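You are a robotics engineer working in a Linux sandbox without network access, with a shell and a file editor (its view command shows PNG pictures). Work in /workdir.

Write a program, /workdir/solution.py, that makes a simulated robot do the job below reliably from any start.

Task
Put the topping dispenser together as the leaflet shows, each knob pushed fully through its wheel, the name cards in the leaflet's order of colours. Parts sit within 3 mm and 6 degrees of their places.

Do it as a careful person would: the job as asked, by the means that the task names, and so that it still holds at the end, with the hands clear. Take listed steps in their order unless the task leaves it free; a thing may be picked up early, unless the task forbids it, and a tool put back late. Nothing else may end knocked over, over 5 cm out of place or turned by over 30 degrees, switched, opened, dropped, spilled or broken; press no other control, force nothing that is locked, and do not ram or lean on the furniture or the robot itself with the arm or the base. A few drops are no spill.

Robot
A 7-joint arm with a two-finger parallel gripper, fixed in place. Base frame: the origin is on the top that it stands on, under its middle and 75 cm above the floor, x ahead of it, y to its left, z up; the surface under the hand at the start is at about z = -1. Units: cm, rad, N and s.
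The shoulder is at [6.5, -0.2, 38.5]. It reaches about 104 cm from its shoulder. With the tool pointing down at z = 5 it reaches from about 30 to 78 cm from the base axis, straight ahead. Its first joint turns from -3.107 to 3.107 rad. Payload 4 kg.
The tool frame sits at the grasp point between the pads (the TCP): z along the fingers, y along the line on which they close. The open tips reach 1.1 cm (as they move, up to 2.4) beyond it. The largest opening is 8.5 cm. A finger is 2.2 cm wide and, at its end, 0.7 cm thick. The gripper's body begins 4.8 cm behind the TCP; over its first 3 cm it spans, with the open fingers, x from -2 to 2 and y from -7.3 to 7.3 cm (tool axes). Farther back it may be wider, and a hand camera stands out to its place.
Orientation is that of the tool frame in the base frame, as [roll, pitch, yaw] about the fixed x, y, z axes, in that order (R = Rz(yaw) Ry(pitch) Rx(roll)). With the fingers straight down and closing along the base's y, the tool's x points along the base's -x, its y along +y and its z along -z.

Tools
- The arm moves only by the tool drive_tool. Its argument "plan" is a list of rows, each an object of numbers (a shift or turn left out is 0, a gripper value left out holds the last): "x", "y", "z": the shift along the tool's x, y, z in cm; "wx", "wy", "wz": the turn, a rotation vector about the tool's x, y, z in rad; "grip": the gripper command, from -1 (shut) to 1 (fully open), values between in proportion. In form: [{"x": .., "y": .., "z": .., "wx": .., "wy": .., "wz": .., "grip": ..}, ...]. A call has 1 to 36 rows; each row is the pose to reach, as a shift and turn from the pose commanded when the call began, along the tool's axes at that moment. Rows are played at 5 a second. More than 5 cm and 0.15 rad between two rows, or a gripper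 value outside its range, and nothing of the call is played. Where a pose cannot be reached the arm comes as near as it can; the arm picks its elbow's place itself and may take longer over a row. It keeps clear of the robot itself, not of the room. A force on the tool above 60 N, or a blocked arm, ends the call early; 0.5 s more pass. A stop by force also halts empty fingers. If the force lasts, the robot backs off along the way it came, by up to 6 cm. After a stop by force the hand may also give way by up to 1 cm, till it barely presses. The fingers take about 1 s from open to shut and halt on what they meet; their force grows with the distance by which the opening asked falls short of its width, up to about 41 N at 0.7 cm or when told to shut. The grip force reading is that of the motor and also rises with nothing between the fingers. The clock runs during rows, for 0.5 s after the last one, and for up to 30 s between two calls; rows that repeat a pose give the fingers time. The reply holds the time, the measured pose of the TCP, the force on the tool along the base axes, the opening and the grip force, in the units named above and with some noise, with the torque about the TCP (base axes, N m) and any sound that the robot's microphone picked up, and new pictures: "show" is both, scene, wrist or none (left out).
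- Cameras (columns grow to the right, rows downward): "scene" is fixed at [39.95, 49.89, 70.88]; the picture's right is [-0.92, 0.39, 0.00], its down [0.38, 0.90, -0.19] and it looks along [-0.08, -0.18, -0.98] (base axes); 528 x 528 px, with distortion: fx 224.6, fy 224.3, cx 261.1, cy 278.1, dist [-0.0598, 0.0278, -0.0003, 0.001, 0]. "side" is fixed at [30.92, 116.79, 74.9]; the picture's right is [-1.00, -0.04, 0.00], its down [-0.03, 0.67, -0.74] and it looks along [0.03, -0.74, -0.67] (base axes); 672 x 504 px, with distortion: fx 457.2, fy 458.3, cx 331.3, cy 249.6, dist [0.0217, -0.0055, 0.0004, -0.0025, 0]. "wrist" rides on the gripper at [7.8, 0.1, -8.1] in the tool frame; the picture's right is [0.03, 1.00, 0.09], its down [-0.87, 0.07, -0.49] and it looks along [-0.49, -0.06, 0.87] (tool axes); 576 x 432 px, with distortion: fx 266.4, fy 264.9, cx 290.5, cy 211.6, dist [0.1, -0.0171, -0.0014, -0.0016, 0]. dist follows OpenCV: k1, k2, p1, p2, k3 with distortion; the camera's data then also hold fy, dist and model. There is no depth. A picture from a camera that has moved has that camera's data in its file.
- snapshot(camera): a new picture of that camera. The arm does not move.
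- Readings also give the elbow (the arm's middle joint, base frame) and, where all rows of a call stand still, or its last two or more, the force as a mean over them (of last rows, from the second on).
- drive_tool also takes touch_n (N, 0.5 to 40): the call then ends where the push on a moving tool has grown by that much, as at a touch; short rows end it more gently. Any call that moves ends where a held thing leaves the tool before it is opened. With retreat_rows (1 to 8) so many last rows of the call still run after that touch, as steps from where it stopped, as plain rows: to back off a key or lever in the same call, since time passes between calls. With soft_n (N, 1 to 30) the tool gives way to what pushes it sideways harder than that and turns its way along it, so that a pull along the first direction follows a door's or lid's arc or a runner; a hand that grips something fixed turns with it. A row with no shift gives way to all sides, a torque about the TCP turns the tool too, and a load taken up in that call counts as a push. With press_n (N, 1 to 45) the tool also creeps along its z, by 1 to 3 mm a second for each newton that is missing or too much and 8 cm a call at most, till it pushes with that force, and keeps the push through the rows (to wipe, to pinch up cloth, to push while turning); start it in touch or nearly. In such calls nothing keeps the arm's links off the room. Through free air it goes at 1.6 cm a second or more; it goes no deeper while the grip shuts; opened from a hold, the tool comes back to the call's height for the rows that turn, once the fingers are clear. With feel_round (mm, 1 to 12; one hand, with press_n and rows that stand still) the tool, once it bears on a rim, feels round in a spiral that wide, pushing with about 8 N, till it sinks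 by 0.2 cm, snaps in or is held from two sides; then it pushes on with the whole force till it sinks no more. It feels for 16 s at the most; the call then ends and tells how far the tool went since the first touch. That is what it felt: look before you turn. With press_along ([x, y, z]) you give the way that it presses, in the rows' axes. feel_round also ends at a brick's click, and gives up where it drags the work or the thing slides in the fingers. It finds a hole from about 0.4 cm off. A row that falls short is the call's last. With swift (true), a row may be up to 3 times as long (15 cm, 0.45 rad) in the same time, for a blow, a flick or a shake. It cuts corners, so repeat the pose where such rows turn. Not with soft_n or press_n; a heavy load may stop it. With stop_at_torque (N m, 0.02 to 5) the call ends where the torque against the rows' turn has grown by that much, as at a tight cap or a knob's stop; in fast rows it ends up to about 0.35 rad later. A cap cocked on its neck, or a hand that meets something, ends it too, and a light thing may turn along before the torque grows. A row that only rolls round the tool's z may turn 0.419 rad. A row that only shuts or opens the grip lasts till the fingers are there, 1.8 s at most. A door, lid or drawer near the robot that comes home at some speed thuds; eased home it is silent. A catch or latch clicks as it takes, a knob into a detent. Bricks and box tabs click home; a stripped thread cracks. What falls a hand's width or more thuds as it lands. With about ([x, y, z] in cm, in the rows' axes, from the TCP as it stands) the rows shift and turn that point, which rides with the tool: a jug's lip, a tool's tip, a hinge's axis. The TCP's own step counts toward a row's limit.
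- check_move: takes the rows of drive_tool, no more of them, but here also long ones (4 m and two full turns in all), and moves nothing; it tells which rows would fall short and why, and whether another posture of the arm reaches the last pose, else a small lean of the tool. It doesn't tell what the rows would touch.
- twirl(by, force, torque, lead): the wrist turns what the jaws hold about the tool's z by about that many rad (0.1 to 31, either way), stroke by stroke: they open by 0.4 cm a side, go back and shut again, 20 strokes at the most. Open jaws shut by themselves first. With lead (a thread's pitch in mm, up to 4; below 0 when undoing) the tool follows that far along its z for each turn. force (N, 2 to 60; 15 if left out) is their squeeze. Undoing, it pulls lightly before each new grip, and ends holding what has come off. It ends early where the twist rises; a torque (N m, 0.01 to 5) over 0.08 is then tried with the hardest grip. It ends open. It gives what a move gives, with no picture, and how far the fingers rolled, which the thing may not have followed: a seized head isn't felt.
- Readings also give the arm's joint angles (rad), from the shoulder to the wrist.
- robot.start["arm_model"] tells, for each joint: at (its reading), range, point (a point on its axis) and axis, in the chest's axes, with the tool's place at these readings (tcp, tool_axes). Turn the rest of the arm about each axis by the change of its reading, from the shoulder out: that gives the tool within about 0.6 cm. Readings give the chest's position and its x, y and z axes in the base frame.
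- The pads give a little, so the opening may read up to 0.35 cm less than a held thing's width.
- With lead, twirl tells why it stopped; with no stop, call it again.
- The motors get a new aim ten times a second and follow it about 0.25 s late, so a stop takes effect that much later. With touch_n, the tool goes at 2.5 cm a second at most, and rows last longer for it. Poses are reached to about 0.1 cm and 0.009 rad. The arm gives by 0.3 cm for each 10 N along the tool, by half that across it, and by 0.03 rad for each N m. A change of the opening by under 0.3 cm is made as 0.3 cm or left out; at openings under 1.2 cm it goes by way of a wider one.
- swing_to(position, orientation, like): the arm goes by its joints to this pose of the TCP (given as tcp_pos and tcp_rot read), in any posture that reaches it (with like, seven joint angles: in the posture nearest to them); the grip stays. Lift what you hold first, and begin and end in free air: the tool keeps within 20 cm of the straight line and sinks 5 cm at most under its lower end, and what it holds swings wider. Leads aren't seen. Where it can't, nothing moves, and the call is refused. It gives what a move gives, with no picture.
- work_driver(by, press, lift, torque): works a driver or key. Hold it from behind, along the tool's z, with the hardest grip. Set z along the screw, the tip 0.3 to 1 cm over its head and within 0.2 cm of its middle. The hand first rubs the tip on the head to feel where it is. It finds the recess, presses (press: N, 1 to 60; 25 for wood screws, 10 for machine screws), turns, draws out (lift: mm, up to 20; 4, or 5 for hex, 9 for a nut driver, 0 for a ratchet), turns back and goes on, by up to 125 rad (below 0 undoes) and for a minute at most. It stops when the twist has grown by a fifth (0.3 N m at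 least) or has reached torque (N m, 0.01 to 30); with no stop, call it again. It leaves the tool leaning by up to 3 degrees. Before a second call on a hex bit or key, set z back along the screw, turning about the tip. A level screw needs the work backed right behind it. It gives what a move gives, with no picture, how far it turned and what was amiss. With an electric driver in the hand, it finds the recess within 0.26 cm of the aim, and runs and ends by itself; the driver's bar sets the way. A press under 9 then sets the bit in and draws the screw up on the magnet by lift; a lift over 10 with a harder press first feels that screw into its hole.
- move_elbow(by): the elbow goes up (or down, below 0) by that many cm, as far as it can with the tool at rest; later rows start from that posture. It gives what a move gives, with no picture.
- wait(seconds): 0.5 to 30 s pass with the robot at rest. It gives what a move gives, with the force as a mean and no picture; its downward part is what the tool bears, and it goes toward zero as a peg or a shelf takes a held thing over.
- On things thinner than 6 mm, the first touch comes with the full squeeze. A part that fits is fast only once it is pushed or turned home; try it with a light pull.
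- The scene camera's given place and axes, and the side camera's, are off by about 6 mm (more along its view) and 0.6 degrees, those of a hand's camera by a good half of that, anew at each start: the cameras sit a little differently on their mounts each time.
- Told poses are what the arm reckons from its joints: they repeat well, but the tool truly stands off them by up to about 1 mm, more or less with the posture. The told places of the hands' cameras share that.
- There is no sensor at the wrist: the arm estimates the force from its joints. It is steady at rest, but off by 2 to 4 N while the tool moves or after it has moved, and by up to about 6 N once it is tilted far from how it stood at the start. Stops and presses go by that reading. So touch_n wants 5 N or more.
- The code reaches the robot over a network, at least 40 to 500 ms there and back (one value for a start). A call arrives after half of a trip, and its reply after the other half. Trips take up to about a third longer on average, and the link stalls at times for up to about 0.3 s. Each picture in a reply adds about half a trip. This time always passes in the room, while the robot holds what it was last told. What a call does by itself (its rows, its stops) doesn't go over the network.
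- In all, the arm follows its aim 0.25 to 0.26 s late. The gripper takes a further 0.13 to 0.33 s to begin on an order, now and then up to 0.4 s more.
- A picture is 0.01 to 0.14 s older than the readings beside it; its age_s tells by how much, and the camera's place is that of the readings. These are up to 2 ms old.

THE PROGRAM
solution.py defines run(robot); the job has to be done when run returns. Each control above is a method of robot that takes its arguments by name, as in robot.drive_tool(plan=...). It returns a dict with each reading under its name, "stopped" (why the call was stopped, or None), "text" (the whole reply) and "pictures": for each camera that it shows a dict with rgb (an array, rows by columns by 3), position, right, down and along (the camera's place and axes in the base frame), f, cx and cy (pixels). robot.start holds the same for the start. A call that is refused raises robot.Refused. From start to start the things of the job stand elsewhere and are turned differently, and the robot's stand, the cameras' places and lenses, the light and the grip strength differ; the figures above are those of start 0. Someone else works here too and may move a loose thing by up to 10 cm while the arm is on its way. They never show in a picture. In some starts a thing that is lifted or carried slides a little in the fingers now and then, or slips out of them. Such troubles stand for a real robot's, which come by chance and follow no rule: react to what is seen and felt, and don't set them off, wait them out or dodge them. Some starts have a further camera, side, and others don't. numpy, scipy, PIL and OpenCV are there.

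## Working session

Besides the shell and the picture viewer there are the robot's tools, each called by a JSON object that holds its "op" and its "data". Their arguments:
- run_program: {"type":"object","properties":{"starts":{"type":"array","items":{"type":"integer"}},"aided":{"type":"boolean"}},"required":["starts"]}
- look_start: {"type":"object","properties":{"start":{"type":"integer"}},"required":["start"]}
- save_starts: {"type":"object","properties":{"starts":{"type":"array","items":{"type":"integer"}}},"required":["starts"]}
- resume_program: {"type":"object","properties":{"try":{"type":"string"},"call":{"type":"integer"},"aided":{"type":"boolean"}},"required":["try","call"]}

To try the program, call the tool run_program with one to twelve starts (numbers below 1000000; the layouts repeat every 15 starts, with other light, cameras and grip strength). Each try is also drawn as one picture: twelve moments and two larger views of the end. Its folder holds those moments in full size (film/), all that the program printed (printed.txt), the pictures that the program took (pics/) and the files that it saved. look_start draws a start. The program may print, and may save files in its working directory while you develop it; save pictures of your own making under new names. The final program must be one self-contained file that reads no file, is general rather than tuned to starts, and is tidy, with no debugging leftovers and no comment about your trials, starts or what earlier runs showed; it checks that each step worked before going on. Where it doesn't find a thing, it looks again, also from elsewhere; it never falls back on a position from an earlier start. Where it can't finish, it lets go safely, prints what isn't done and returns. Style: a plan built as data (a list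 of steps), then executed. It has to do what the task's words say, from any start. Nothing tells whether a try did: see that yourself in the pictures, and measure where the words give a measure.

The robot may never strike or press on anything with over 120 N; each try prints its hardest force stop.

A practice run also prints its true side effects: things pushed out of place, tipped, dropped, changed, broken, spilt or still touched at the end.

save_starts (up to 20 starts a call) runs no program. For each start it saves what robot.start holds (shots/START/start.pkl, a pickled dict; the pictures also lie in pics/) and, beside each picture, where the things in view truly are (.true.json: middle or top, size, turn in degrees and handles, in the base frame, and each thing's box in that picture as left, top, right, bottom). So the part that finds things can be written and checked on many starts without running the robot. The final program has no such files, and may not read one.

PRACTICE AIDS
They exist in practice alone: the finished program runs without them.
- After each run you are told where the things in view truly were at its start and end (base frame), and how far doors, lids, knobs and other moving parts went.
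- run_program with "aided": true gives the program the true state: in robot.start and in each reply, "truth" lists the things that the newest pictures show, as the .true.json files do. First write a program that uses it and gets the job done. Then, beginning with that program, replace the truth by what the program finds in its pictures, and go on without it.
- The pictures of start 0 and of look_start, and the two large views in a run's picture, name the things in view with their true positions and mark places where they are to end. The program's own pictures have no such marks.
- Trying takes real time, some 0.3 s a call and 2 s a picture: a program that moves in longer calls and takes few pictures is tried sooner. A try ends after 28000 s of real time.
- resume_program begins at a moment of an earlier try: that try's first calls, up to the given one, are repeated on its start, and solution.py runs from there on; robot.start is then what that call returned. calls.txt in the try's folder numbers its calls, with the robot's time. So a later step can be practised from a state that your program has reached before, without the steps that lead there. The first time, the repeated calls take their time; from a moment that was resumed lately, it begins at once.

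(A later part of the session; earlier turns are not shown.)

```bash
cd /workdir; ls; wc -l src/*.py; cat src/k_job.py
```

```text
dev
pics
runs
shots
solution.py
src
start0
v
   105 src/a_base.py
   122 src/b_shape.py
   122 src/c_parts.py
   426 src/d_view.py
   162 src/e_arm.py
   180 src/f_kinds.py
   301 src/g_bench.py
   151 src/h_hand.py
   236 src/i_survey.py
   168 src/j_choice.py
   453 src/k_job.py
    85 src/l_run.py
  2511 total

# ----------------------------------------------------------------------------------------------
# Fitting one part
# ----------------------------------------------------------------------------------------------

@dataclass(frozen=True)
class Step:
    kind: Kind
    bay: int = None  # without a bay, the parts of the kind are only laid within reach
    needs: tuple = ()  # the kinds that have to be in its bay before it

    def __str__(self):
        return self.kind.name + {None: "s within reach", -1: " (left)", 0: " (middle)", 1: " (right)"}[self.bay]


PROBES = [(0.3, 0), (0.9, 0), (0, 0), (-0.8, 0), (0.6, 1), (0.6, -1), (1.6, 0), (-0.4, 1), (-0.4, -1), (-1.5, 0)]
STROKES = np.tile([1, 1, 0, -1, -1, 0], 4) / 3, np.tile([1, 2, 3, 2, 1, 0, -1, -2, -3, -2, -1, 0], 2) / 3  # short, full
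LIGHT_PUSH, FIRM_PUSH = 0.6, 1.35  # as the arm's give
HOLE_PLAY = 0.12  # of a knob in its chute
NEARLY_HOME = 1.1  # from there on, a finger beside a knob's collar would meet the chute
FROM_THE_FRONT = [(0, 1, -0.8), (1, 1, -0.8), (-1, 1, -0.8)]
FROM_ABOVE = [(0.7, 0.1, -1), (-0.7, 0.1, -1), (0, 0.1, -1)]


def shortfalls(kind):
    """How a part may stand off its seat: offsets, each with its spread in cm and degrees. The first is none."""
    out, hole = kind.outward, shift(y=KNOB_SHOULDER)
    offsets = [(frame(short * out), cm, degrees) for short, cm, degrees in ((0, 0.08, 1), (0.4, 0.25, 4), (0.9, 0.3, 5))]
    if kind.pushes:
        offsets += [(frame(short * out), 0.4, 2) for short in np.arange(1.7, 8.5, 0.9)]
    if kind in (HOPPER, LID):  # caught on the host's rim at one side
        lean = turn(Y, (7 if kind is HOPPER else -5) * DEG)
        offsets += [(side @ shift(aside, 0, 0.4) @ lean @ inverse(side), 0.3, 2)
                    for side in kind.twins for aside in (0.5, 1.2)]
    if kind is KNOB:
        offsets += [(hole @ turn(X, droop * DEG) @ inverse(hole) @ frame(short * out), 0.3, 4)
                    for short in np.arange(1.6, 5.3, 0.7) for droop in (0, 12, 24)]
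    return offsets


class Fitter:
    def __init__(self, hand):
        self.hand, self.arm, self.bench = hand, hand.arm, hand.bench
        self.origins = {}  # where parts lay before they were taken

    def advance(self, step):
        """Does the next thing that a step needs. True once it is seen to be done."""
        if step.bay is None:
            return self.free_up(step.kind)
        part = self.bench.fitted(step.kind, step.bay) or self.adopt(step)
        if part is None:
            self.fetch(step)
        elif not self.inspect(step, part):
            self.bench.parts.remove(part)
            raise Trouble("it doesn't show in its place")
        elif self.bench.seated(part):
            return True
        elif step.kind.twist:
            self.push_on(step, part)
        elif step.kind.pushes:
            self.push_home(step, part)
        else:
            self.release(part)
            raise Trouble("it doesn't sit in its place")
        return False

    def adopt(self, step):
        """Takes a loose part as put in, if it lies so that a push will bring it home."""
        for part in self.bench.loose(step.kind) if step.kind.pushes else ():
            seat = self.bench.seat(step.kind, step.bay)
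            x, y, z, _, _, yaw = difference(seat, part.place @ nearest_twin(step.kind, part.place, seat))
            if abs(x) < 0.8 and -8 < y < 1 and abs(z) < 0.7 and abs(yaw) < 8 * DEG:
                self.bench.parts.remove(part)
                self.bench.add(part, step.bay)
                return part
        return None

    def fetch(self, step):
        """Takes a part and puts it in, or lays it down so that it can be."""
        if step.kind is CATCHER:  # in the hand it will hide the stand
            stand = self.bench.stand
            self.see_stand([self.hand.look_at(stand.middle, 24, along(stand.pose[:3, :3] @ FROM_THE_FRONT[0]))])
        loose, target = self.bench.loose(step.kind), self.target(step)
        if not loose:
            raise Trouble("it wasn't found")
        in_the_way = [part for part in loose if part.corners[:, 2].min() > self.bench.table + 5]
        transfer = in_the_way and Chooser(self.bench, in_the_way).towards(target) \
            or Chooser(self.bench, loose).towards(target)
        if transfer is None:
            raise Trouble("no grasp brings it there", (in_the_way or loose)[0].middle)
        self.take(transfer)
        if not transfer.target.final:
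            return self.lay_down(transfer.target.pose @ transfer.twin)
        self.put_in(step, transfer)

    def put_in(self, step, transfer):
        self.bring(step, transfer.twin, transfer.grasp)
        (self.work_in if step.kind.twist else self.insert)(step, transfer.twin)
        self.let_go(step)
        if step.kind.pushes:
            self.push_home(step, transfer.part)

    def free_up(self, kind):
        """Lays down elsewhere a part that the arm couldn't reach past the hoppers. True if there is none."""
        def reachable(part):
            return Chooser(self.bench.built_up(), [part]).transfer(Target(part.place, 0.3 * Z))

        for part in self.bench.loose(kind):
            transfer = not reachable(part) and Chooser(self.bench, [part]).detour(reachable, kind.rests[:1])
            if transfer:
                self.take(transfer)
                self.lay_down(transfer.target.pose @ transfer.twin)
                return False
        return True

    def look_into(self, step, spot):
        """Sees whether a small part that was lost at a spot near its place has stayed in it, or part way in."""
        bench, kind = self.bench, step.kind
        if step.bay in BAYS and kind is not CATCHER and bench.missing(kind) and not bench.fitted(kind, step.bay):
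            part = Part(kind, bench.seat(kind, step.bay))
            bench.add(part, step.bay)
            with contextlib.suppress(Trouble):
                if math.dist(spot[:2], part.middle[:2]) < 12 and self.inspect(step, part):
                    return
            bench.parts.remove(part)

    def target(self, step):
        seat = self.bench.seat(step.kind, step.bay)
        return Target(seat @ frame(step.kind.short), seat[:3, :3] @ step.kind.way_in, twist=step.kind.twist)

    def tool_for(self, step, twin, standoff=None):
        """The tool pose that has the held part at its target, or free of its host by a standoff."""
        target = self.target(step)
        offset = 0 if standoff is None else target.offset(standoff)
        return moved(target.pose @ twin @ inverse(self.hand.held.pose), offset)

    @staticmethod
    def release(part):
        part.ride(None)
        part.bay = None

    # Seeing

    def see_held(self, view):
        """Finds how the held part sits between the fingers: much as before, or slid down and swung round."""
        def belief(aside, down, degrees):
            return Belief(part, (aside, 0.03, down), (0.4, degrees, 0.4), pads)

        part, before, others = self.hand.held, self.hand.held.pose, self.bench.parts
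        sinking = unit(-view.riders[0].pose[2, :3] * (1, 0, 1))
        pads = frame(1.3 * Z, np.c_[np.cross(Y, sinking), Y, sinking])
        slid, guesses = belief(0.1, 0.3, 10), []
        outcomes = [(refit([view], belief(0.08, 0.015, 2), others, 10), part.pose)]
        if outcomes[0][0] < 0.6 or apart(inverse(before), inverse(part.pose))[0] > 0.08:
            for swing, slide in itertools.product(range(-24, 25, 6), (0.1, 0.7)):
                part.pose = pads @ shift(z=slide) @ turn(Y, swing * DEG) @ inverse(pads) @ before
                guesses.append((seek([view], belief(0.2, 0.3, 3), others, 24), part.pose))
            for _, part.pose in ranked(guesses)[:4]:
                seek([view], belief(0.1, 0.15, 2), others, 10)
                agreement = fit([(view, part)], [slid], others)
                far = part.kind is HOPPER and apart(before, part.pose)[0] > 0.45  # glass suits many an edge
                outcomes.append((agreement - (0.15 if far else 0.06), part.pose))
        agreement, part.pose = ranked(outcomes)[0]
        if agreement < 0.3:
            part.pose = before
            raise Trouble("it can't be made out between the fingers")
        return agreement

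    def see_stand(self, views):
        bench, stand, before = self.bench, self.bench.stand, self.bench.stand.pose
        stand.pose = frame((*before[:2, 3], bench.table)) @ turn(Z, heading(before))
        agreement = refit(views, Belief(stand, (0.2, 0.2, 0.01), (0.05, 0.05, 0.7)), bench.parts)
        if agreement < 0.35:
            stand.pose = before
            if sum(len(Outline(view, stand, bench.parts).points) for view in views) > 100:
                raise Trouble("the stand isn't where it was", stand.middle)
        return agreement

    def see_host(self, views, step):
        """Finds the stand, and the part on it that takes the step's."""
        agreement, host = self.see_stand(views), self.bench.host(step.kind, step.bay)
        if host is not self.bench.stand:
            self.bench.snug(host)
            belief = Belief(host, (0.1, 0.1, 0.01), (0.15, 0.15, 1.5))
            agreement = refit(views, belief, self.bench.parts, 8)
            if agreement < self.bench.SURE:
                host.pose = belief.pose
        return agreement

    def see_both(self, step):
        view = self.hand.look()
        self.see_held(view)
        return self.see_host([view], step)

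    def see_wheel(self, views, wheel):
        """How well a fitted wheel shows, and how far it has spun on its axle."""
        outcomes = []
        for spin in range(-24, 25, 12):
            self.bench.reseat(wheel, (0, 0, 0, 0, spin * DEG, 0))
            outcomes.append((refit(views, Belief(wheel, (0.02, 0.1, 0.02), (0.5, 5, 0.5)), self.bench.parts), wheel.pose))
        agreement, wheel.pose = ranked(outcomes)[0]
        return agreement, wrapped(self.bench.off_seat(wheel)[4], 60 * DEG)

    def see_knob_and_chute(self, step):
        """Follows the held knob and its chute as they yield to a push.

        Returns how far the knob is short of its seat, by how many degrees the chute leans back,
        and by how many the knob points above the chute's axle.
        """
        bench, view, knob = self.bench, self.hand.look(), self.hand.held
        chute = bench.host(KNOB, step.bay)
        with contextlib.suppress(Trouble):
            self.see_stand([view])
        bench.reseat(chute, 0.7 * bench.off_seat(chute))
        for belief in (Belief(chute, (0.1, 0.1, 0.03), (3, 0.5, 1.5), chute.pose @ shift(0, 2.8, SPIGOT)),
                       Belief(knob, (0.1, 0.005, 0.1), (2, 0.3, 1), shift(z=1.8))):
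            if refit([view], belief, bench.parts) < 0.35:
                belief.thing.pose = belief.pose
        inside = inverse(bench.seat(KNOB, step.bay)) @ knob.place
        return -inside[1, 3], -bench.off_seat(chute)[3] / DEG, inside[2, 1] / DEG

    def measure(self, step, part, views):
        """How well a part that was put in shows, at its seat or on its way there."""
        bench, outcomes = self.bench, []
        self.see_host(views, step)
        spin = self.see_wheel(views, part)[1] if part.kind is WHEEL else bench.off_seat(part)[4] * (part.kind is KNOB)
        for k, (offset, cm, degrees) in enumerate(shortfalls(step.kind)):
            bench.reseat(part, difference(np.eye(4), offset @ turn(Y, spin)))
            belief = Belief(part, (cm, cm, cm / 2), degrees, part.pose @ frame(part.shape.middle))
            outcomes.append((refit(views, belief, bench.parts) - 0.04 * bool(k), part.pose))
        agreement, part.pose = ranked(outcomes)[0]
        return agreement

    def inspect(self, step, part):
        """Looks at a part that was put in, from two sides at least. False if it doesn't show at all."""
        views, poses, start = [self.hand.look()], [self.arm.pose], part.pose
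        for direction in FROM_ABOVE if step.kind is KNOB else FROM_THE_FRONT:
            part.pose = start
            views.append(self.hand.look_at(part.middle, 22, unlike(poses, self.bench.stand.pose[:3, :3] @ direction)))
            poses.append(self.arm.pose)
            seen = self.measure(step, part, views) > 0.4
            if seen and self.bench.seated(part):
                break
        return seen

    # Taking and letting go

    def grip(self, part, grasp):
        arm, hand, bench = self.arm, self.hand, self.bench
        arm.set_opening(grasp.opening)
        planned = part.place @ grasp.pose
        hand.go(backed(planned))
        agreement = bench.settle(part, [hand.look()], 0.015, wobble=0.3)
        tool = part.place @ grasp.pose
        cm, rad = apart(planned, tool)
        bench.parts.remove(part)
        if agreement < bench.SURE or cm > 0.7 or rad > 0.15:
            raise Trouble("it isn't where it was", part.middle)
        if arm.follow([backed(tool, HOVER - 1.5), tool], touch_n=9):
            arm.close_on(grasp.width, part.kind.squeeze)
        if not arm.holding:
            self.withdraw(grasp.opening)
            raise Trouble("the fingers didn't close on it")
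        part.pose, hand.held = inverse(nudged(grasp.pose, difference(tool, arm.pose) * (1, 0, 1, 0, 1, 0))), part

    def take(self, transfer):
        self.grip(transfer.part, transfer.grasp)
        if transfer.part.kind in (CATCHER, *ON_TRAY):
            self.origins = {transfer.part: [Target(self.arm.pose @ transfer.part.pose, 0.3 * Z, final=False)]}
        self.arm.follow([moved(self.arm.aim, LIFT * Z)], 0.8, rest=1)
        self.see_held(self.hand.look())

    def withdraw(self, opening):
        self.arm.set_opening(opening)
        self.arm.follow([backed(self.arm.aim, cm) for cm in (1, 2.5, HOVER)], 2.5, rest=1)

    def let_go(self, step=None):
        """Leaves the held part where it is: on the table, or as the part of a step."""
        part, self.hand.held = self.hand.held, None
        part.pose, part.on = self.arm.pose @ part.pose, None
        self.bench.add(part, step and step.bay)
        self.withdraw(self.arm.opening + 0.35 if step and step.kind.twist else release_opening(self.arm.opening))

    def lay_down(self, pose):
        tool = pose @ inverse(self.hand.held.pose)
        self.hand.go(moved(tool, STANDOFF * Z))
        with contextlib.suppress(Trouble):
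            self.see_held(self.hand.look())
        tool = pose @ inverse(self.hand.held.pose)
        self.arm.follow([moved(tool, 1.7 * Z), tool], 0.4, touch_n=8)
        self.let_go()

    def put_aside(self):
        """Puts the held part back, or on a free place of the table; failing that, down where it is."""
        part, room = self.hand.held, self.bench.room()
        here = Part(part.kind, self.arm.pose @ part.pose)
        places = (table_places(self.bench, here, rest) for rest in (*part.kind.rests, here.pose))
        for target in itertools.chain(self.origins.get(part, ()), *places):
            for twin in sorted(part.kind.twins, key=lambda twin: tilt(target.pose @ twin @ inverse(part.pose))):
                tool, offset = target.pose @ twin @ inverse(part.pose), target.offset(STANDOFF)
                if effort(tool, offset) < math.inf and crowding(tool, offset, self.arm.opening + 0.7, room) < math.inf:
                    return self.lay_down(target.pose @ twin)
        self.arm.follow([moved(self.arm.pose, (self.bench.table - self.hand.lowest(self.arm.pose)) * Z)], 0.4, touch_n=6)
        self.let_go()

    # Putting in

    def bring(self, step, twin, grasp):
        """Carries the held part to just before its place, and lines it up there by sight."""
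        def checked(standoff):
            tool = self.tool_for(step, twin, standoff)
            if effort(tool, 0) == math.inf or self.bench.room().hand_gap(tool, arm.opening) < -0.1 \
                    or difference(grasp.pose, inverse(hand.held.pose))[2] < -step.kind.slack:
                raise Trouble("it has slid too far in the fingers")
            return tool

        hand, arm = self.hand, self.arm
        hand.go(checked(STANDOFF), lambda: self.see_stand([hand.look()]))
        for _ in range(3):
            self.see_both(step)
            tool = checked(step.kind.standoff)
            cm, rad = apart(arm.pose, tool)
            if cm < 0.15 and rad < 0.02:
                break
            if not arm.follow([self.tool_for(step, twin, STANDOFF), tool], rest=1, touch_n=9):
                arm.follow([self.tool_for(step, twin, STANDOFF)], rest=1)
            arm.sync()

    def insert(self, step, twin):
        """Leads the part in; where it meets a rim, it looks again and tries a little to one side."""
        arm, inward = self.arm, -unit(self.target(step).way_out)
        aside = unit(np.cross(inward, arm.pose[:3, 0]))
        for probe in 1.3 * step.kind.play * np.array(PROBES) @ (np.cross(inward, aside), aside):
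            entry, end = (moved(self.tool_for(step, twin, standoff), probe) for standoff in (0.4, None))
            arm.follow([entry], 1, rest=1)
            arm.follow([end], 0.2, touch_n=8)
            if apart(arm.pose, end)[0] < 0.3:
                return
            arm.follow([entry, self.tool_for(step, twin, step.kind.standoff)], 0.5, rest=1)
            arm.sync()
            self.see_both(step)
        raise Trouble("it didn't go in")

    def work_in(self, step, twin):
        """Sets a knob's tip into the hole, sees that the chute hasn't given way to it, and drives it home."""
        for _ in range(3):
            before = self.target(step).pose
            self.arm.follow([self.tool_for(step, twin, -0.45)], 0.15, rest=1)
            if self.see_both(step) > self.bench.SURE and apart(before, self.target(step).pose)[0] < 0.2:
                return self.drive(step, twin, NEARLY_HOME)
            self.arm.follow([self.tool_for(step, twin, 0.8)], 0.15, rest=1)
            self.see_both(step)
            self.arm.follow([self.tool_for(step, twin, 0.5)], rest=1)
        raise Trouble("its tip didn't find the hole")

    def drive(self, step, twin, until):
        """Pushes a knob through its tight wheel till it is short of its seat by until, or needs a new grip.

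        It is turned to and fro, and pushed only as firmly as it needs to go on. It bears down by as much as
        keeps the chute from tipping, and the hand follows it as it yields and creeps between the pads.
        At the very end the hand leans away, to keep off the chute.
        """
        def tool(angle, depth, dip, down=0.05):
            return (bench.stand.pose @ seat @ shift(0, depth + KNOB_HEAD, -down) @ turn(X, -dip * DEG)
                    @ shift(y=-KNOB_HEAD) @ turn(Y, angle) @ grasp)

        def reached():
            return difference(bench.stand.pose @ seat, arm.pose @ inverse(grasp))[1]

        def free(angle):
            pose = tool(angle, -1, 0)
            return strain(joints_for(pose)) < math.inf and room.hand_gap(pose, arm.opening) > 0

        arm, bench, room, knob = self.arm, self.bench, self.bench.room(), self.hand.held
        seat, grasp = inverse(bench.stand.pose) @ bench.seat(KNOB, step.bay), twin @ inverse(knob.pose)
        ends = [[0, *itertools.takewhile(free, np.linspace(0, side * KNOB.twist, 12)[1:])][-1] for side in (-1, 1)]
        short, push, give, dip, sag, bearing, stalls = -reached(), LIGHT_PUSH, 0.0, 0.0, 0.0, 0.0, 0
        while stalls < 12 and reached() < 0.8:
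            depth, strokes = reached(), STROKES[int(short > 0.3 or stalls % 2)]
            gives = np.linspace(give, clamp(give + push - 0.25, 0.35, push), len(strokes))
            dips = np.linspace(dip, np.interp(short, (0.2, 0.33), (-2, sag + (0.5 if until else 3))), len(strokes))
            angles = np.interp(strokes, (-1, 0, 1), (ends[0], 0, ends[1]))
            arm.follow(map(tool, angles, depth + gives, dips, bearing + 0.4 * np.maximum(gives, 0)), rest=1)
            gain = reached() - depth
            give, dip = max(gives[-1] - gain, 0), dips[-1]
            short, lean, kink = self.see_knob_and_chute(step)
            head = apply(knob.pose, KNOB_HEAD * Y)
            if until:
                grasp = grasp @ frame((apply(inverse(grasp), KNOB_HEAD * Y) - head) * (1, 0, 1))
            home = short < 0.12 + 0.015 * stalls and gain < 0.1 and give > 0.4
            if home or short < (3 if head[2] < 0.5 else until - 0.05):
                break
            sag, bearing = clamp(sag + 0.5 * (kink - 2.5), 0, 5), 0.05 + clamp(0.1 * (lean - 1.5), 0, 0.3)
            if gives[-1] > push - 0.1:
                push = clamp(push + (0.7 * (0.2 - gain) if short > 0.3 else 0.03), LIGHT_PUSH, FIRM_PUSH)
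            if gain < 0.05:
                stalls += 1
                give = give if stalls % 3 else -0.1
            give = min(give, 0.2 if lean > 5 else math.inf)
        if short > 4.75:
            arm.follow([tool(0, reached() - 0.3, 0, 0), tool(0, -7, 0, 0)], 0.2, rest=1)
            raise Trouble("its tip didn't go into the wheel")
        relaxed = functools.partial(tool, depth=reached() + (0 if until else 0.1), dip=min(dip, 1))
        self.line_up_wheel(step, relaxed, ends, 0 if until else 4)

    def line_up_wheel(self, step, tool, ends, tries):
        """Turns the held knob till two vanes of its wheel stand equally high again."""
        wheel, angle = self.bench.fitted(WHEEL, step.bay), 0.0
        for _ in range(tries):
            self.arm.follow([tool(angle)], 0.2, rest=1)
            view = self.hand.look()
            with contextlib.suppress(Trouble):
                self.see_host([view], step)
            agreement, off = self.see_wheel([view], wheel)
            if agreement < self.bench.SURE or abs(off) < 2.5 * DEG:
                break
            angle = clamp(angle - off, *ends)
        self.arm.follow([tool(angle - clamp(angle, -4 * DEG, 4 * DEG))])

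    def push_on(self, step, knob):
        """Takes hold of a knob that is part way in, and droops, and drives it further."""
        bench, seat = self.bench, self.bench.seat(KNOB, step.bay)
        x, y, z = apply(inverse(seat) @ knob.place, KNOB_HEAD * Y)
        short, overhang = KNOB_HEAD - y, KNOB_SHOULDER - y
        slope = max((-z - HOLE_PLAY) / overhang, 0.06)
        grasps, until = (KNOB.grasps, NEARLY_HOME) if short > 2 else (KNOB.last_grasps, 0)
        self.release(knob)
        knob.pose = seat @ shift(x, y, -HOLE_PLAY - slope * overhang) @ turn(X, slope) @ shift(y=-KNOB_HEAD)
        transfer = Chooser(bench.without([bench.host(KNOB, step.bay)]), [knob], grasps).transfer(self.target(step))
        if transfer is None:
            bench.parts.remove(knob)
            raise Trouble("it can't be driven further")
        opening = clamp(transfer.grasp.width + short, transfer.grasp.width + 0.4, transfer.grasp.opening)
        self.grip(knob, replace(transfer.grasp, opening=opening))
        self.arm.follow([seat @ shift(0, -short, -HOLE_PLAY) @ transfer.twin @ inverse(knob.pose)], 0.2, rest=1)
        self.drive(step, transfer.twin, until)
        self.let_go(step)

    def push_home(self, step, part):
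        """Pushes a part the rest of the way with the shut fingers."""
        arm, room, seat = self.arm, self.bench.room(part), self.bench.seat(step.kind, step.bay)
        arm.set_opening(0)
        back = seat[:3, 1] * (min(step.kind.short[1], self.bench.off_seat(part)[1]) - 1.0)
        poke = min(step.kind.pushes, key=lambda poke: effort(seat @ poke, back) + crowding(seat @ poke, back, 0, room)
                   + 0.05 * np.abs(joints_for(seat @ poke) - arm.joints).max())
        self.hand.go(backed(moved(seat @ poke, back), 3))
        self.see_stand([self.hand.look()])
        seat = self.bench.seat(step.kind, step.bay)
        arm.follow([moved(seat @ poke, back)], touch_n=9)
        arm.follow([seat @ shift(y=0.08) @ poke], 0.25, touch_n=9)
        self.bench.reseat(part, difference(seat, arm.pose @ inverse(poke)) * (0, 1, 0, 0, 0, 0))
        clear = moved(arm.pose, -seat[:3, 1])
        arm.follow([clear, backed(clear, 5)], 2.5, rest=1)
```

```bash
cd /workdir; cat dev/drv.py; cat dev/ln.sh; sed -n 1,200p dev/harness.py | head -150
```

```text
import glob,re,sys
for a in sys.argv[1:]:
  for d in sorted(glob.glob(f'/workdir/runs/{a}*')):
    P=[]
    for l in open(d+'/log.txt'):
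        if 'drive tilt' in l: P=[]; n=l.split()[0][1:]; tl=l.split()[-1]
        m=re.search(r'push arm (\S+) short (\S+) lean (\S+) kink (\S+) dip (\S+) F (\S+) give (\S+) Fz (\S+) w (\S+) head \[ *(\S+) +(\S+?) *\]',l)
        if m: P.append([float(x) for x in m.groups()])
        if (' driven' in l or 'TROUBLE in drive' in l):
            e='SLIP' if 'TROUBLE' in l else ''
            if P: print(d[-2:],n,'n',len(P),f'sh {P[0][1]:.1f}>{P[-1][1]:.2f} lean<{max(p[2] for p in P):.0f},{P[-1][2]:.0f} dip<{max(p[4] for p in P):.0f} F<{max(p[5] for p in P):.0f} Fz<{max(p[7] for p in P):.0f} x {P[0][9]:.2f}>{P[-1][9]:.2f} z {P[0][10]:.2f}>{P[-1][10]:.2f}',e)
            else: print(d[-2:],n,e)
            P=[]
#!/bin/bash
# ln.sh run from to  (call numbers)
awk -v a="$2" -v b="$3" '{n=substr($1,2)+0} n>=a && n<=b' /workdir/runs/$1/log.txt | if [ -z "$ALL" ]; then grep -v "swing_to.*[0-9] *$" | awk '!/drive_tool/ || /touch_n|press_n|soft_n|stopped|left/'; else cat; fi | sed "s/{'position.*} //; s/the force on the tool changed by as much.*/TOUCH/; s/drive_tool//; s/{'touch_n': \([0-9]*\)}/t\1/; s/-0\.00/0/g; s/0\.00/0/g; s/-0\.0 /0 /g; s/ 0\.0 / 0 /g; s/ [0-9]*s\]//; s/  */ /g" | cut -c1-${W:-150}
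from lib import *
import lib,traceback,time
R=None
def ORDER(k): return BAYS[::-1] if k in (HOPPER,LID) else BAYS
def fmt(d): return ' '.join(f'{x:.2f}' for x in d[:3])+' / '+' '.join(f'{x/DEG:.1f}' for x in d[3:])
def name(t): return getattr(getattr(t,'kind',None),'name',type(t).__name__)
def save_state(h,tag,**extra):
    B=h.bench
    pickle.dump(dict(parts=[(p.kind.name,p.pose,p.bay,p.on is not None) for p in B.parts],table=B.table,spots=B.spots,foreign=B.foreign,cam=h.camera.pose,mount=h.mount,grip=h.arm.grip,
        reply={k:v for k,v in h.arm.reply.items() if k!='pictures'},held=h.held and (h.held.kind.name,h.held.pose),**extra),open(f'mine/{tag}.pkl','wb'))
def load_state(f,robot=None):
    S=pickle.load(open(f,'rb')); B=Bench(); B.parts=[Part(KINDS[n],p) for n,p,_,_ in S['parts']]; B.table=S['table']; B.spots=S.get('spots',[]); B.foreign=S.get('foreign',B.foreign)
    B.stand=(B.of(STAND)+[None])[0]
    for p,(_,_,bay,on) in zip(B.parts,S['parts']): p.bay=bay; p.on=B.stand if on else None
    h=Hand.__new__(Hand); h.bench=B; h.camera=Camera(); h.camera.pose=S['cam']; h.mount=S['mount']; h.held=S['held'] and Part(KINDS[S['held'][0]],S['held'][1])
    h.arm=Arm.__new__(Arm); h.arm.robot=robot; h.arm.grip=S['grip']; h.arm.holding=False; h.arm.note(dict(S['reply'],stopped=None))
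    h.arm.holding=bool(h.held)
    return h,S
def instrument(r):
    def wrap(cls,m,after):
        f=getattr(cls,m)
        def g(self,*a,**k):
            post=after(self,*a)
            try: out=f(self,*a,**k)
            except Trouble as t:
                if not getattr(t,'said',0):
                    r.say('TROUBLE in',m,str(t)); t.said=1
                if m=='advance': print(f'[{r.n}] {a[0]}: {t}')
                raise
            if callable(post): post(out)
            return out
        setattr(cls,m,g)
    def keep():
        if os.path.exists(f'mine/{r.n:03d}.png'): save_state(r.hand,f'{r.n:03d}')
    def held(s,v,*a):
        p=s.hand.held.pose
        return lambda o:(r.say('  held',o and round(o,2),fmt(difference(inverse(s.hand.held.pose),inverse(p)))),keep())
    def stand(s,v):
        a=s.bench.stand.pose
        return lambda o:(r.say('  stand',round(o,2),fmt(difference(a,s.bench.stand.pose))),keep())
    def host(s,v,step):
        h=s.bench.host(step.kind,step.bay); b=h.pose
        if h is not s.bench.stand: return lambda o:(r.say('  host',round(o,2),fmt(difference(b,h.pose))),keep())
    def settle(s,part,views,*a):
        p=part.pose
        if part not in s.parts: return lambda o:setattr(part,'merit',o)
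        return lambda o:(r.say('  settle',part.kind.name,round(o,2),fmt(difference(p,part.pose))),keep())
    wrap(Fitter,'see_held',held); wrap(Fitter,'see_host',host); wrap(Fitter,'see_stand',stand); wrap(Bench,'settle',settle)
    wrap(Fitter,'measure',lambda s,step,p,*a:lambda o:(r.say('  measure',step,round(o,2),fmt(s.bench.off_seat(p))),keep()))
    wrap(Fitter,'grip',lambda s,p,g:r.say(' take',p.kind.name,p.place[:3,3].round(1),'tilt',round(tilt(p.place@g.pose)/DEG),'w',g.width))
    def ins(s,step,twin,*a):
        tool=s.tool_for(step,twin); r.say(' insert tilt',round(tilt(tool)/DEG),tool[:3,3].round(2)); seat=s.bench.seat(step.kind,step.bay); n=r.n
        return lambda o:r.say(' inserted',step,'probes',(r.n-n+2)//4,((s.arm.pose[:3,3]-tool[:3,3])@seat[:3,:3]).round(2))
    wrap(Fitter,'insert',ins); wrap(Fitter,'lay_down',lambda s,p:r.say(' lay_down',p[:3,3].round(1)))
    def drive(s,step,twin,*a):
        r.drive=(s.bench.seat(KNOB,step.bay),twin@inverse(s.hand.held.pose),[]); r.say(' drive tilt',round(tilt(s.arm.pose)/DEG))
        return lambda o:r.say(' driven',*r.drive[2])
    def stroke(s,step):
        seat,grasp,L=r.drive; arm=s.arm; d=[difference(seat,p@inverse(grasp)) for p in (arm.pose,arm.aim)]; f=np.array(arm.reply['force'])@seat[:3,:3]
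        def post(o):
            L.append(f'{o[0]:.{1+(o[0]<0.7)}f}/{o[1]:.0f}/{o[2]:.0f}'); r.say(f'    push arm {d[0][1]:.2f} short {o[0]:.2f} lean {o[1]:.1f} kink {o[2]:.1f} dip {-d[1][3]/DEG:.1f} F {-f[1]:.0f} give {d[1][1]-d[0][1]:.2f} Fz {f[2]:.0f} w {arm.opening:.2f} head',apply(s.hand.held.pose,KNOB_HEAD*Y)[::2].round(2)); keep()
        return post
    wrap(Fitter,'drive',drive); wrap(Fitter,'see_knob_and_chute',stroke)
    wrap(Fitter,'see_wheel',lambda s,*a:lambda o:s.hand.held and r.say(f'  wheel {o[0]:.2f} {o[1]/DEG:.0f}'))
    wrap(Bench,'search',lambda s,k,*a:lambda o:(len(a)<3 or a[2]) and r.say(' search',k.name,[(p.middle.round(0).tolist(),np.round(getattr(p,'merit',0),2).tolist()) for p in o],f'cpu {time.process_time():.0f}'))
    wrap(Bench,'leads',lambda s,k,v,*a:lambda o:(r.say(' leads',k.name,len(v),[(round(float(m),2),p.middle.round(1).tolist()) for m,p in o[:3]],f'cpu {time.process_time():.0f}'),keep()))
    wrap(Survey,'accept',lambda s,p:lambda o:(r.say(' accept',p.kind.name,p.middle.round(1),'up',p.pose[2,:3].round(2)),keep()))
    for c,m in ((Hand,'go'),(Hand,'look_at'),(Fitter,'advance'),(Fitter,'put_aside')): wrap(c,m,lambda *a:None)
    wrap(Survey,'look_again',lambda s,p:(r.say(' look_again',p.round(1)),save_state(s.hand,f'again{r.n}',n=r.n,colours=r.colours)))
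    wrap(Survey,'read_colours',lambda s:lambda o:(setattr(r,'colours',o),r.say(o)))
    def step(s,st):
        k=r.k=r.__dict__.get('k',-1)+1; r.say('STEP',k,st,time.strftime('%H:%M:%S')); save_state(s.hand,f'step{k}',colours=r.colours,n=r.n)
    wrap(Job,'carry_out',step); wrap(Job,'finish',lambda s:(r.say('FINISH'),save_state(s.hand,'step99',colours=r.colours,n=r.n)))
    wrap(Hand,'look',lambda s:lambda o:(setattr(r,'hand',s),keep()))
def impatient(r):
    f,g,depth=Job.carry_out,Hand.look,[0]
    def carry(s,st):
        depth[0]+=1; o=f(s,st); depth[0]-=1
        if o and not depth[0]: s.finish(); raise RuntimeError(f'NOT DONE {st} {o}')
        return o
    def look(s):
        if r.n>1350 or time.process_time()>1100: raise RuntimeError('TOO LONG')
        return g(s)
    Job.carry_out,Hand.look=carry,look
def job_from(h):
    j=Job.__new__(Job); j.bench,j.hand,j.survey,j.fitter=h.bench,h,Survey(h),Fitter(h); return j
def scene_at(run,n):
    """the view of call n, with the state after its fits"""
    d,R=records(run); h,S=load_state(f'{d}/mine/{n:03d}.pkl'); p=picture(d,R,n)
    v=View(p,h.camera,[Body(finger_shape(round(h.arm.opening,1)),told_pose(p)@inverse(h.mount))]); v.n=n
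    if h.held: h.held.on=v.riders[0]; v.riders.append(h.held)
    return h,v
def show(run,ns,cols=3,sc=0.9,out='a.png',zoom=1,raw=False):
    ims=[]
    for n in ns:
        r=run
        if isinstance(n,tuple): r,n=n
        h,v=scene_at(r,n); P=h.bench.parts+[h.held]*bool(h.held)
        im=overlay(v,[] if raw else [p for p in P if p.kind not in (ROBOT,LEAFLET)],P,sc=zoom,crop=False)
        if zoom>1:
            c=np.int32(v.project(apply(v.riders[0].pose,(0,0,4)))*zoom); x,y=np.clip(c-(288,216),0,np.array(im.shape[1::-1])-(576,432)); im=np.ascontiguousarray(im[y:y+432,x:x+576])
        cv2.putText(im,f'{r} {n}',(5,20),0,0.6,(255,0,255),2); ims.append(im)
    mont(ims,cols,sc,out)
def crops(run,ns,box,sc=2,cols=3,out='a.png',gamma=0.8):
    d,R=records(run); ims=[]
    for n in ns:
        im=np.ascontiguousarray(picture(d,R,n)['rgb'][box[1]:box[3],box[0]:box[2]]); im=cv2.resize(im,None,fx=sc,fy=sc,interpolation=cv2.INTER_CUBIC); im=(255*(im/255.)**gamma).astype(np.uint8); cv2.putText(im,f'{n}',(5,20),0,0.6,(255,0,255),2); ims.append(im)
    mont(ims,cols,1,out)
def wire(v,pieces,pose=np.eye(4),im=None,col=(255,0,255),gamma=0.6):
    if im is None: im=np.ascontiguousarray((255*(v.rgb/255.)**gamma).astype(np.uint8))
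    for pc in pieces:
        for a,b in pc.edges():
            q=v.project(apply(pose,np.linspace(a,b,40))); ok=v.shows(q,-50)
            for i in range(39):
                if ok[i] and ok[i+1]: cv2.line(im,tuple(np.int32(q[i]+.5)),tuple(np.int32(q[i+1]+.5)),col,1)
    return im
```

```bash
cd /workdir; cat src/e_arm.py; grep -n "KNOB" src/f_kinds.py src/c_parts.py
```

```text
# ----------------------------------------------------------------------------------------------
# The arm
# ----------------------------------------------------------------------------------------------

SHOULDER = np.array([6.0, 0.0, 38.5])
UPPER_ARM, FOREARM, WRIST_TO_TCP = 42.1, 31.4, 30.95
FULL_OPENING = 8.5
POINTING_DOWN = turn(X, math.pi)


class Trouble(Exception):
    """Something didn't go as planned: at a spot, or else at the hand."""

    def __init__(self, what, spot=None):
        super().__init__(what)
        self.spot = spot


def clamp(value, low, high):
    return max(low, min(value, high))


def joints_for(pose):
    """The joint angles for a tool pose, whatever their ranges.

    The elbow is up, but where the wrist is nearly straight it leans sideways with the tool.
    """
    out = pose[:3, 3] - WRIST_TO_TCP * pose[:3, 2] - SHOULDER
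    stretch = np.linalg.norm(out)
    elbow = math.acos(clamp((stretch ** 2 - UPPER_ARM ** 2 - FOREARM ** 2) / (2 * UPPER_ARM * FOREARM), -1, 1))
    rise = math.atan2(FOREARM * math.sin(elbow), UPPER_ARM + FOREARM * math.cos(elbow))
    line = rotation(Z * math.atan2(out[1], out[0])) @ rotation(Y * math.acos(out[2] / stretch))
    down, aside, ahead = pose[:3, 2] @ line
    straightness = clamp((0.55 + elbow - rise - math.atan2(down, ahead)) / 0.35, 0, 1)
    upper = line @ rotation(Z * straightness * clamp(math.atan2(aside, down), -0.5, 0.5)) @ rotation(-Y * rise)
    wrist = rotation(-Y * elbow) @ upper.T @ pose[:3, :3] * (-1, -1, 1)
    return np.r_[ball_angles(upper, math.atan2(out[1], out[0])), elbow, ball_angles(wrist, 0)] * (1, 1, -1, 1, -1, 1, -1)


def ball_angles(axes, near):
    """The turns about z, y and z that make up a rotation, with the first of them nearest to an angle."""
    first = near + wrapped(math.atan2(axes[1, 2], axes[0, 2]) - near, math.pi)
    rest = rotation(-Z * first) @ axes
    return first, math.atan2(rest[0, 2], rest[2, 2]), math.atan2(rest[1, 0], rest[1, 1])


def forearm_pose(joints):
    base, lift, twist, elbow = joints[:4]
    return frame(SHOULDER) @ turn(Z, base) @ turn(Y, lift) @ turn(Z, -twist) @ shift(z=UPPER_ARM) @ turn(Y, elbow)


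def pose_for(joints):
    roll, bend, spin = joints[4:]
    return (forearm_pose(joints) @ shift(z=FOREARM) @ turn(Z, -roll) @ turn(Y, bend) @ turn(Z, math.pi - spin)
            @ shift(z=WRIST_TO_TCP))


def strain(joints):
    """How near a posture is to the ends of the joints' ranges; infinite beyond them."""
    base, lift, twist, elbow, roll, bend, spin = joints
    if not (abs(base) < 2.7 and abs(twist) < 1.1 and 0.25 < elbow < 2.49 and abs(roll) < (1.5 if bend > 0.2 else 0.4)
            and bend < 1.97 and abs(spin) < 2.93 and UPPER_ARM * math.sin(lift) + FOREARM * math.sin(lift + elbow) > 14):
        return math.inf
    return (max(abs(spin) - 2.4, 0) * 2 + max(0.5 - elbow, 0) * 2 + max(elbow - 2.35, 0) * 4
            + max(bend - 1.75, 0) * 3 + abs(twist))


def steps_between(pose, goal, longest):
    """Poses along the straight way to a goal, no further apart than a row may be."""
    step = difference(pose, goal)
    count = math.ceil(max(np.linalg.norm(step[:3]) / longest, np.linalg.norm(step[3:]) / 0.14, 1))
    return [nudged(pose, step * (k + 1) / count) for k in range(count)]


def nearest_on(way, pose):
    """The pose on a way that is nearest to a pose."""
    weights, feet = np.array([1, 1, 1, 100, 100, 100]), []
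    for start, end in zip(way, way[1:]):
        step = difference(start, end)
        share = difference(start, pose) @ (weights * step) / (step @ (weights * step) + 1e-9)
        feet.append(nudged(start, clamp(share, 0, 1) * step))
    return min(feet, key=lambda foot: difference(foot, pose) ** 2 @ weights, default=pose)


def sweep(start, joints, goal, count=None):
    """Pairs of a pose and its joint angles along the way to a goal on which all joints move evenly."""
    change, error = joints_for(goal) - joints, difference(pose_for(joints), start)
    count = count or math.ceil(np.abs(change) @ (14, 14, 10, 10, 6, 6, 3) + 0.01)
    return [(nudged(pose_for(joints + share * change), (1 - share) * error), joints + share * change)
            for share in np.linspace(0, 1, count + 1)[1:]]


class Arm:
    def __init__(self, robot):
        self.robot, self.grip, self.holding = robot, 1.0, False
        self.note(robot.start)

    def note(self, reply, way=()):
        """Takes in a reply. The aim is the pose last commanded: the way's end, or where on it the tool stopped."""
        self.pose = frame(reply["tcp_pos"], Rotation.from_euler("xyz", reply["tcp_rot"]).as_matrix())
        self.opening, self.joints = reply["gripper_width"], np.array(reply["joint angles"])
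        self.stopped, self.reply = reply["stopped"], reply
        self.aim = self.pose if not way else nearest_on(way, self.pose) if self.stopped else way[-1]
        if "out of reach" in reply["text"] or apart(self.aim, self.pose)[0] > 1.5:
            self.aim = self.pose
        if self.holding and self.opening < (self.grip + 1) / 2 * FULL_OPENING + 0.1:
            self.holding = False
            raise Trouble("it slipped out of the fingers")

    def sync(self):
        """In free air the tool is at its aim: corrects an aim that was misjudged at a stop."""
        if apart(self.aim, self.pose)[0] > 0.12:
            self.aim = self.pose

    def follow(self, way, longest=4.5, rest=0, **options):
        """Drives through the poses of a way and rests for some rows. False if it was stopped."""
        poses = [self.aim]
        for goal in way:
            poses += steps_between(poses[-1], goal, longest)
        poses = poses[1:] + poses[-1:] * rest
        while poses:
            rows = [difference(self.aim, pose) for pose in poses[:36]]
            rows = list(itertools.takewhile(lambda row: np.linalg.norm(row[3:]) < 2.9, rows))
            plan = [dict(zip(("x", "y", "z", "wx", "wy", "wz"), map(float, row)), grip=self.grip) for row in rows]
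            try:
                self.note(self.robot.drive_tool(plan=plan, **options), [self.aim, *poses[:len(rows)]])
            except self.robot.Refused as refusal:
                raise Trouble(f"a move was refused ({refusal})") from refusal
            (cm, rad), poses = apart(self.pose, poses[len(rows) - 1]), poses[len(rows):]
            if self.stopped or cm > 1.5 or rad > 0.1:
                return False
            poses = steps_between(self.aim, poses[0], longest) + poses[1:] if poses else []
        return True

    def set_opening(self, cm):
        self.grip, self.holding = float(clamp(2 * cm / FULL_OPENING - 1, -1, 1)), False
        self.note(self.robot.drive_tool(plan=[dict(grip=self.grip)] * 2), [self.aim] * 2)

    def close_on(self, width, squeeze):
        self.set_opening(width - squeeze)
        self.holding = max(width - squeeze, width - 0.6, 0) + 0.1 < self.opening < width + 0.3

    def swing(self, goal):
        """Goes to a pose with all joints moving evenly. False if it was stopped."""
        count = math.ceil(abs(joints_for(goal)[0] - self.joints[0]) / 1.2 + 0.01)
        for pose, joints in sweep(self.pose, self.joints, goal, count):
            try:
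                reply = self.robot.swing_to(position=pose[:3, 3].tolist(), like=joints.tolist(),
                                            orientation=Rotation.from_matrix(pose[:3, :3]).as_euler("xyz").tolist())
                self.note(reply, [pose])
            except self.robot.Refused:
                self.follow([between for between, _ in sweep(self.pose, self.joints, pose)])
            if self.stopped or apart(self.pose, pose)[0] > 1.5:
                return False
        return True

    def cross(self, way):
        """Goes to the end of a way, in the usual posture. What is held is carried gently. False if it was stopped."""
        if self.holding and not self.follow(way, 3.5, rest=1) and self.stopped:
            return False
        return self.swing(way[-1])
src/f_kinds.py:139:    knob = Kind("knob", shape, Shape([prism(polygon(1.7, 8), 1, (-4.35, -2.4)), box(0.5, (-2.4, KNOB_TIP), 0.5)]),
src/f_kinds.py:141:                lookalikes=[shift(y=KNOB_HEAD) @ turn(Z, k * 14 * DEG) @ shift(y=-KNOB_HEAD) for k in range(-3, 4)],
src/f_kinds.py:143:                grasps=pinches(KNOB_HEAD * Y, Y, 1.95, 3.1, 1.1, [0], turns(Y, 36), aside=1.86)
src/f_kinds.py:144:                + pinches(KNOB_HEAD * Y, X, 3.3, 4.9, 0.5, some_leans, turns(Y, 12), cost=1.0)
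src/f_kinds.py:147:                host=chute, seat=(0, -2.8 - KNOB_SHOULDER, AXLE_HEIGHT), short=(0, -0.8, 0), way_in=(0, -4.9, 0),
src/f_kinds.py:149:                last_grasps=pinches(KNOB_HEAD * Y + 1.3 * Z, Y, 1.95, 3.1, 0.53, [0], turns(Y, 36)))
src/f_kinds.py:173:STAND, TRAY, LEAFLET, CATCHER, CHUTE, WHEEL, KNOB, HOPPER, LID, CARDS = make_kinds()
src/f_kinds.py:174:STACK, BAYS = (CHUTE, WHEEL, KNOB, HOPPER, LID), (-1, 0, 1)
src/c_parts.py:16:KNOB_TIP, KNOB_SHOULDER, KNOB_HEAD = 4.35, -1.35, -3.38
src/c_parts.py:58:    shaft = [(polygon(0.5, 6), KNOB_SHOULDER), (polygon(0.5, 6), KNOB_TIP - 0.7), (polygon(0.23, 6), KNOB_TIP)]
src/c_parts.py:60:                  prism(polygon(0.68, 12), 1, (-2.4, KNOB_SHOULDER), (0.17, 0.17, 0.17))], 0.2)
```

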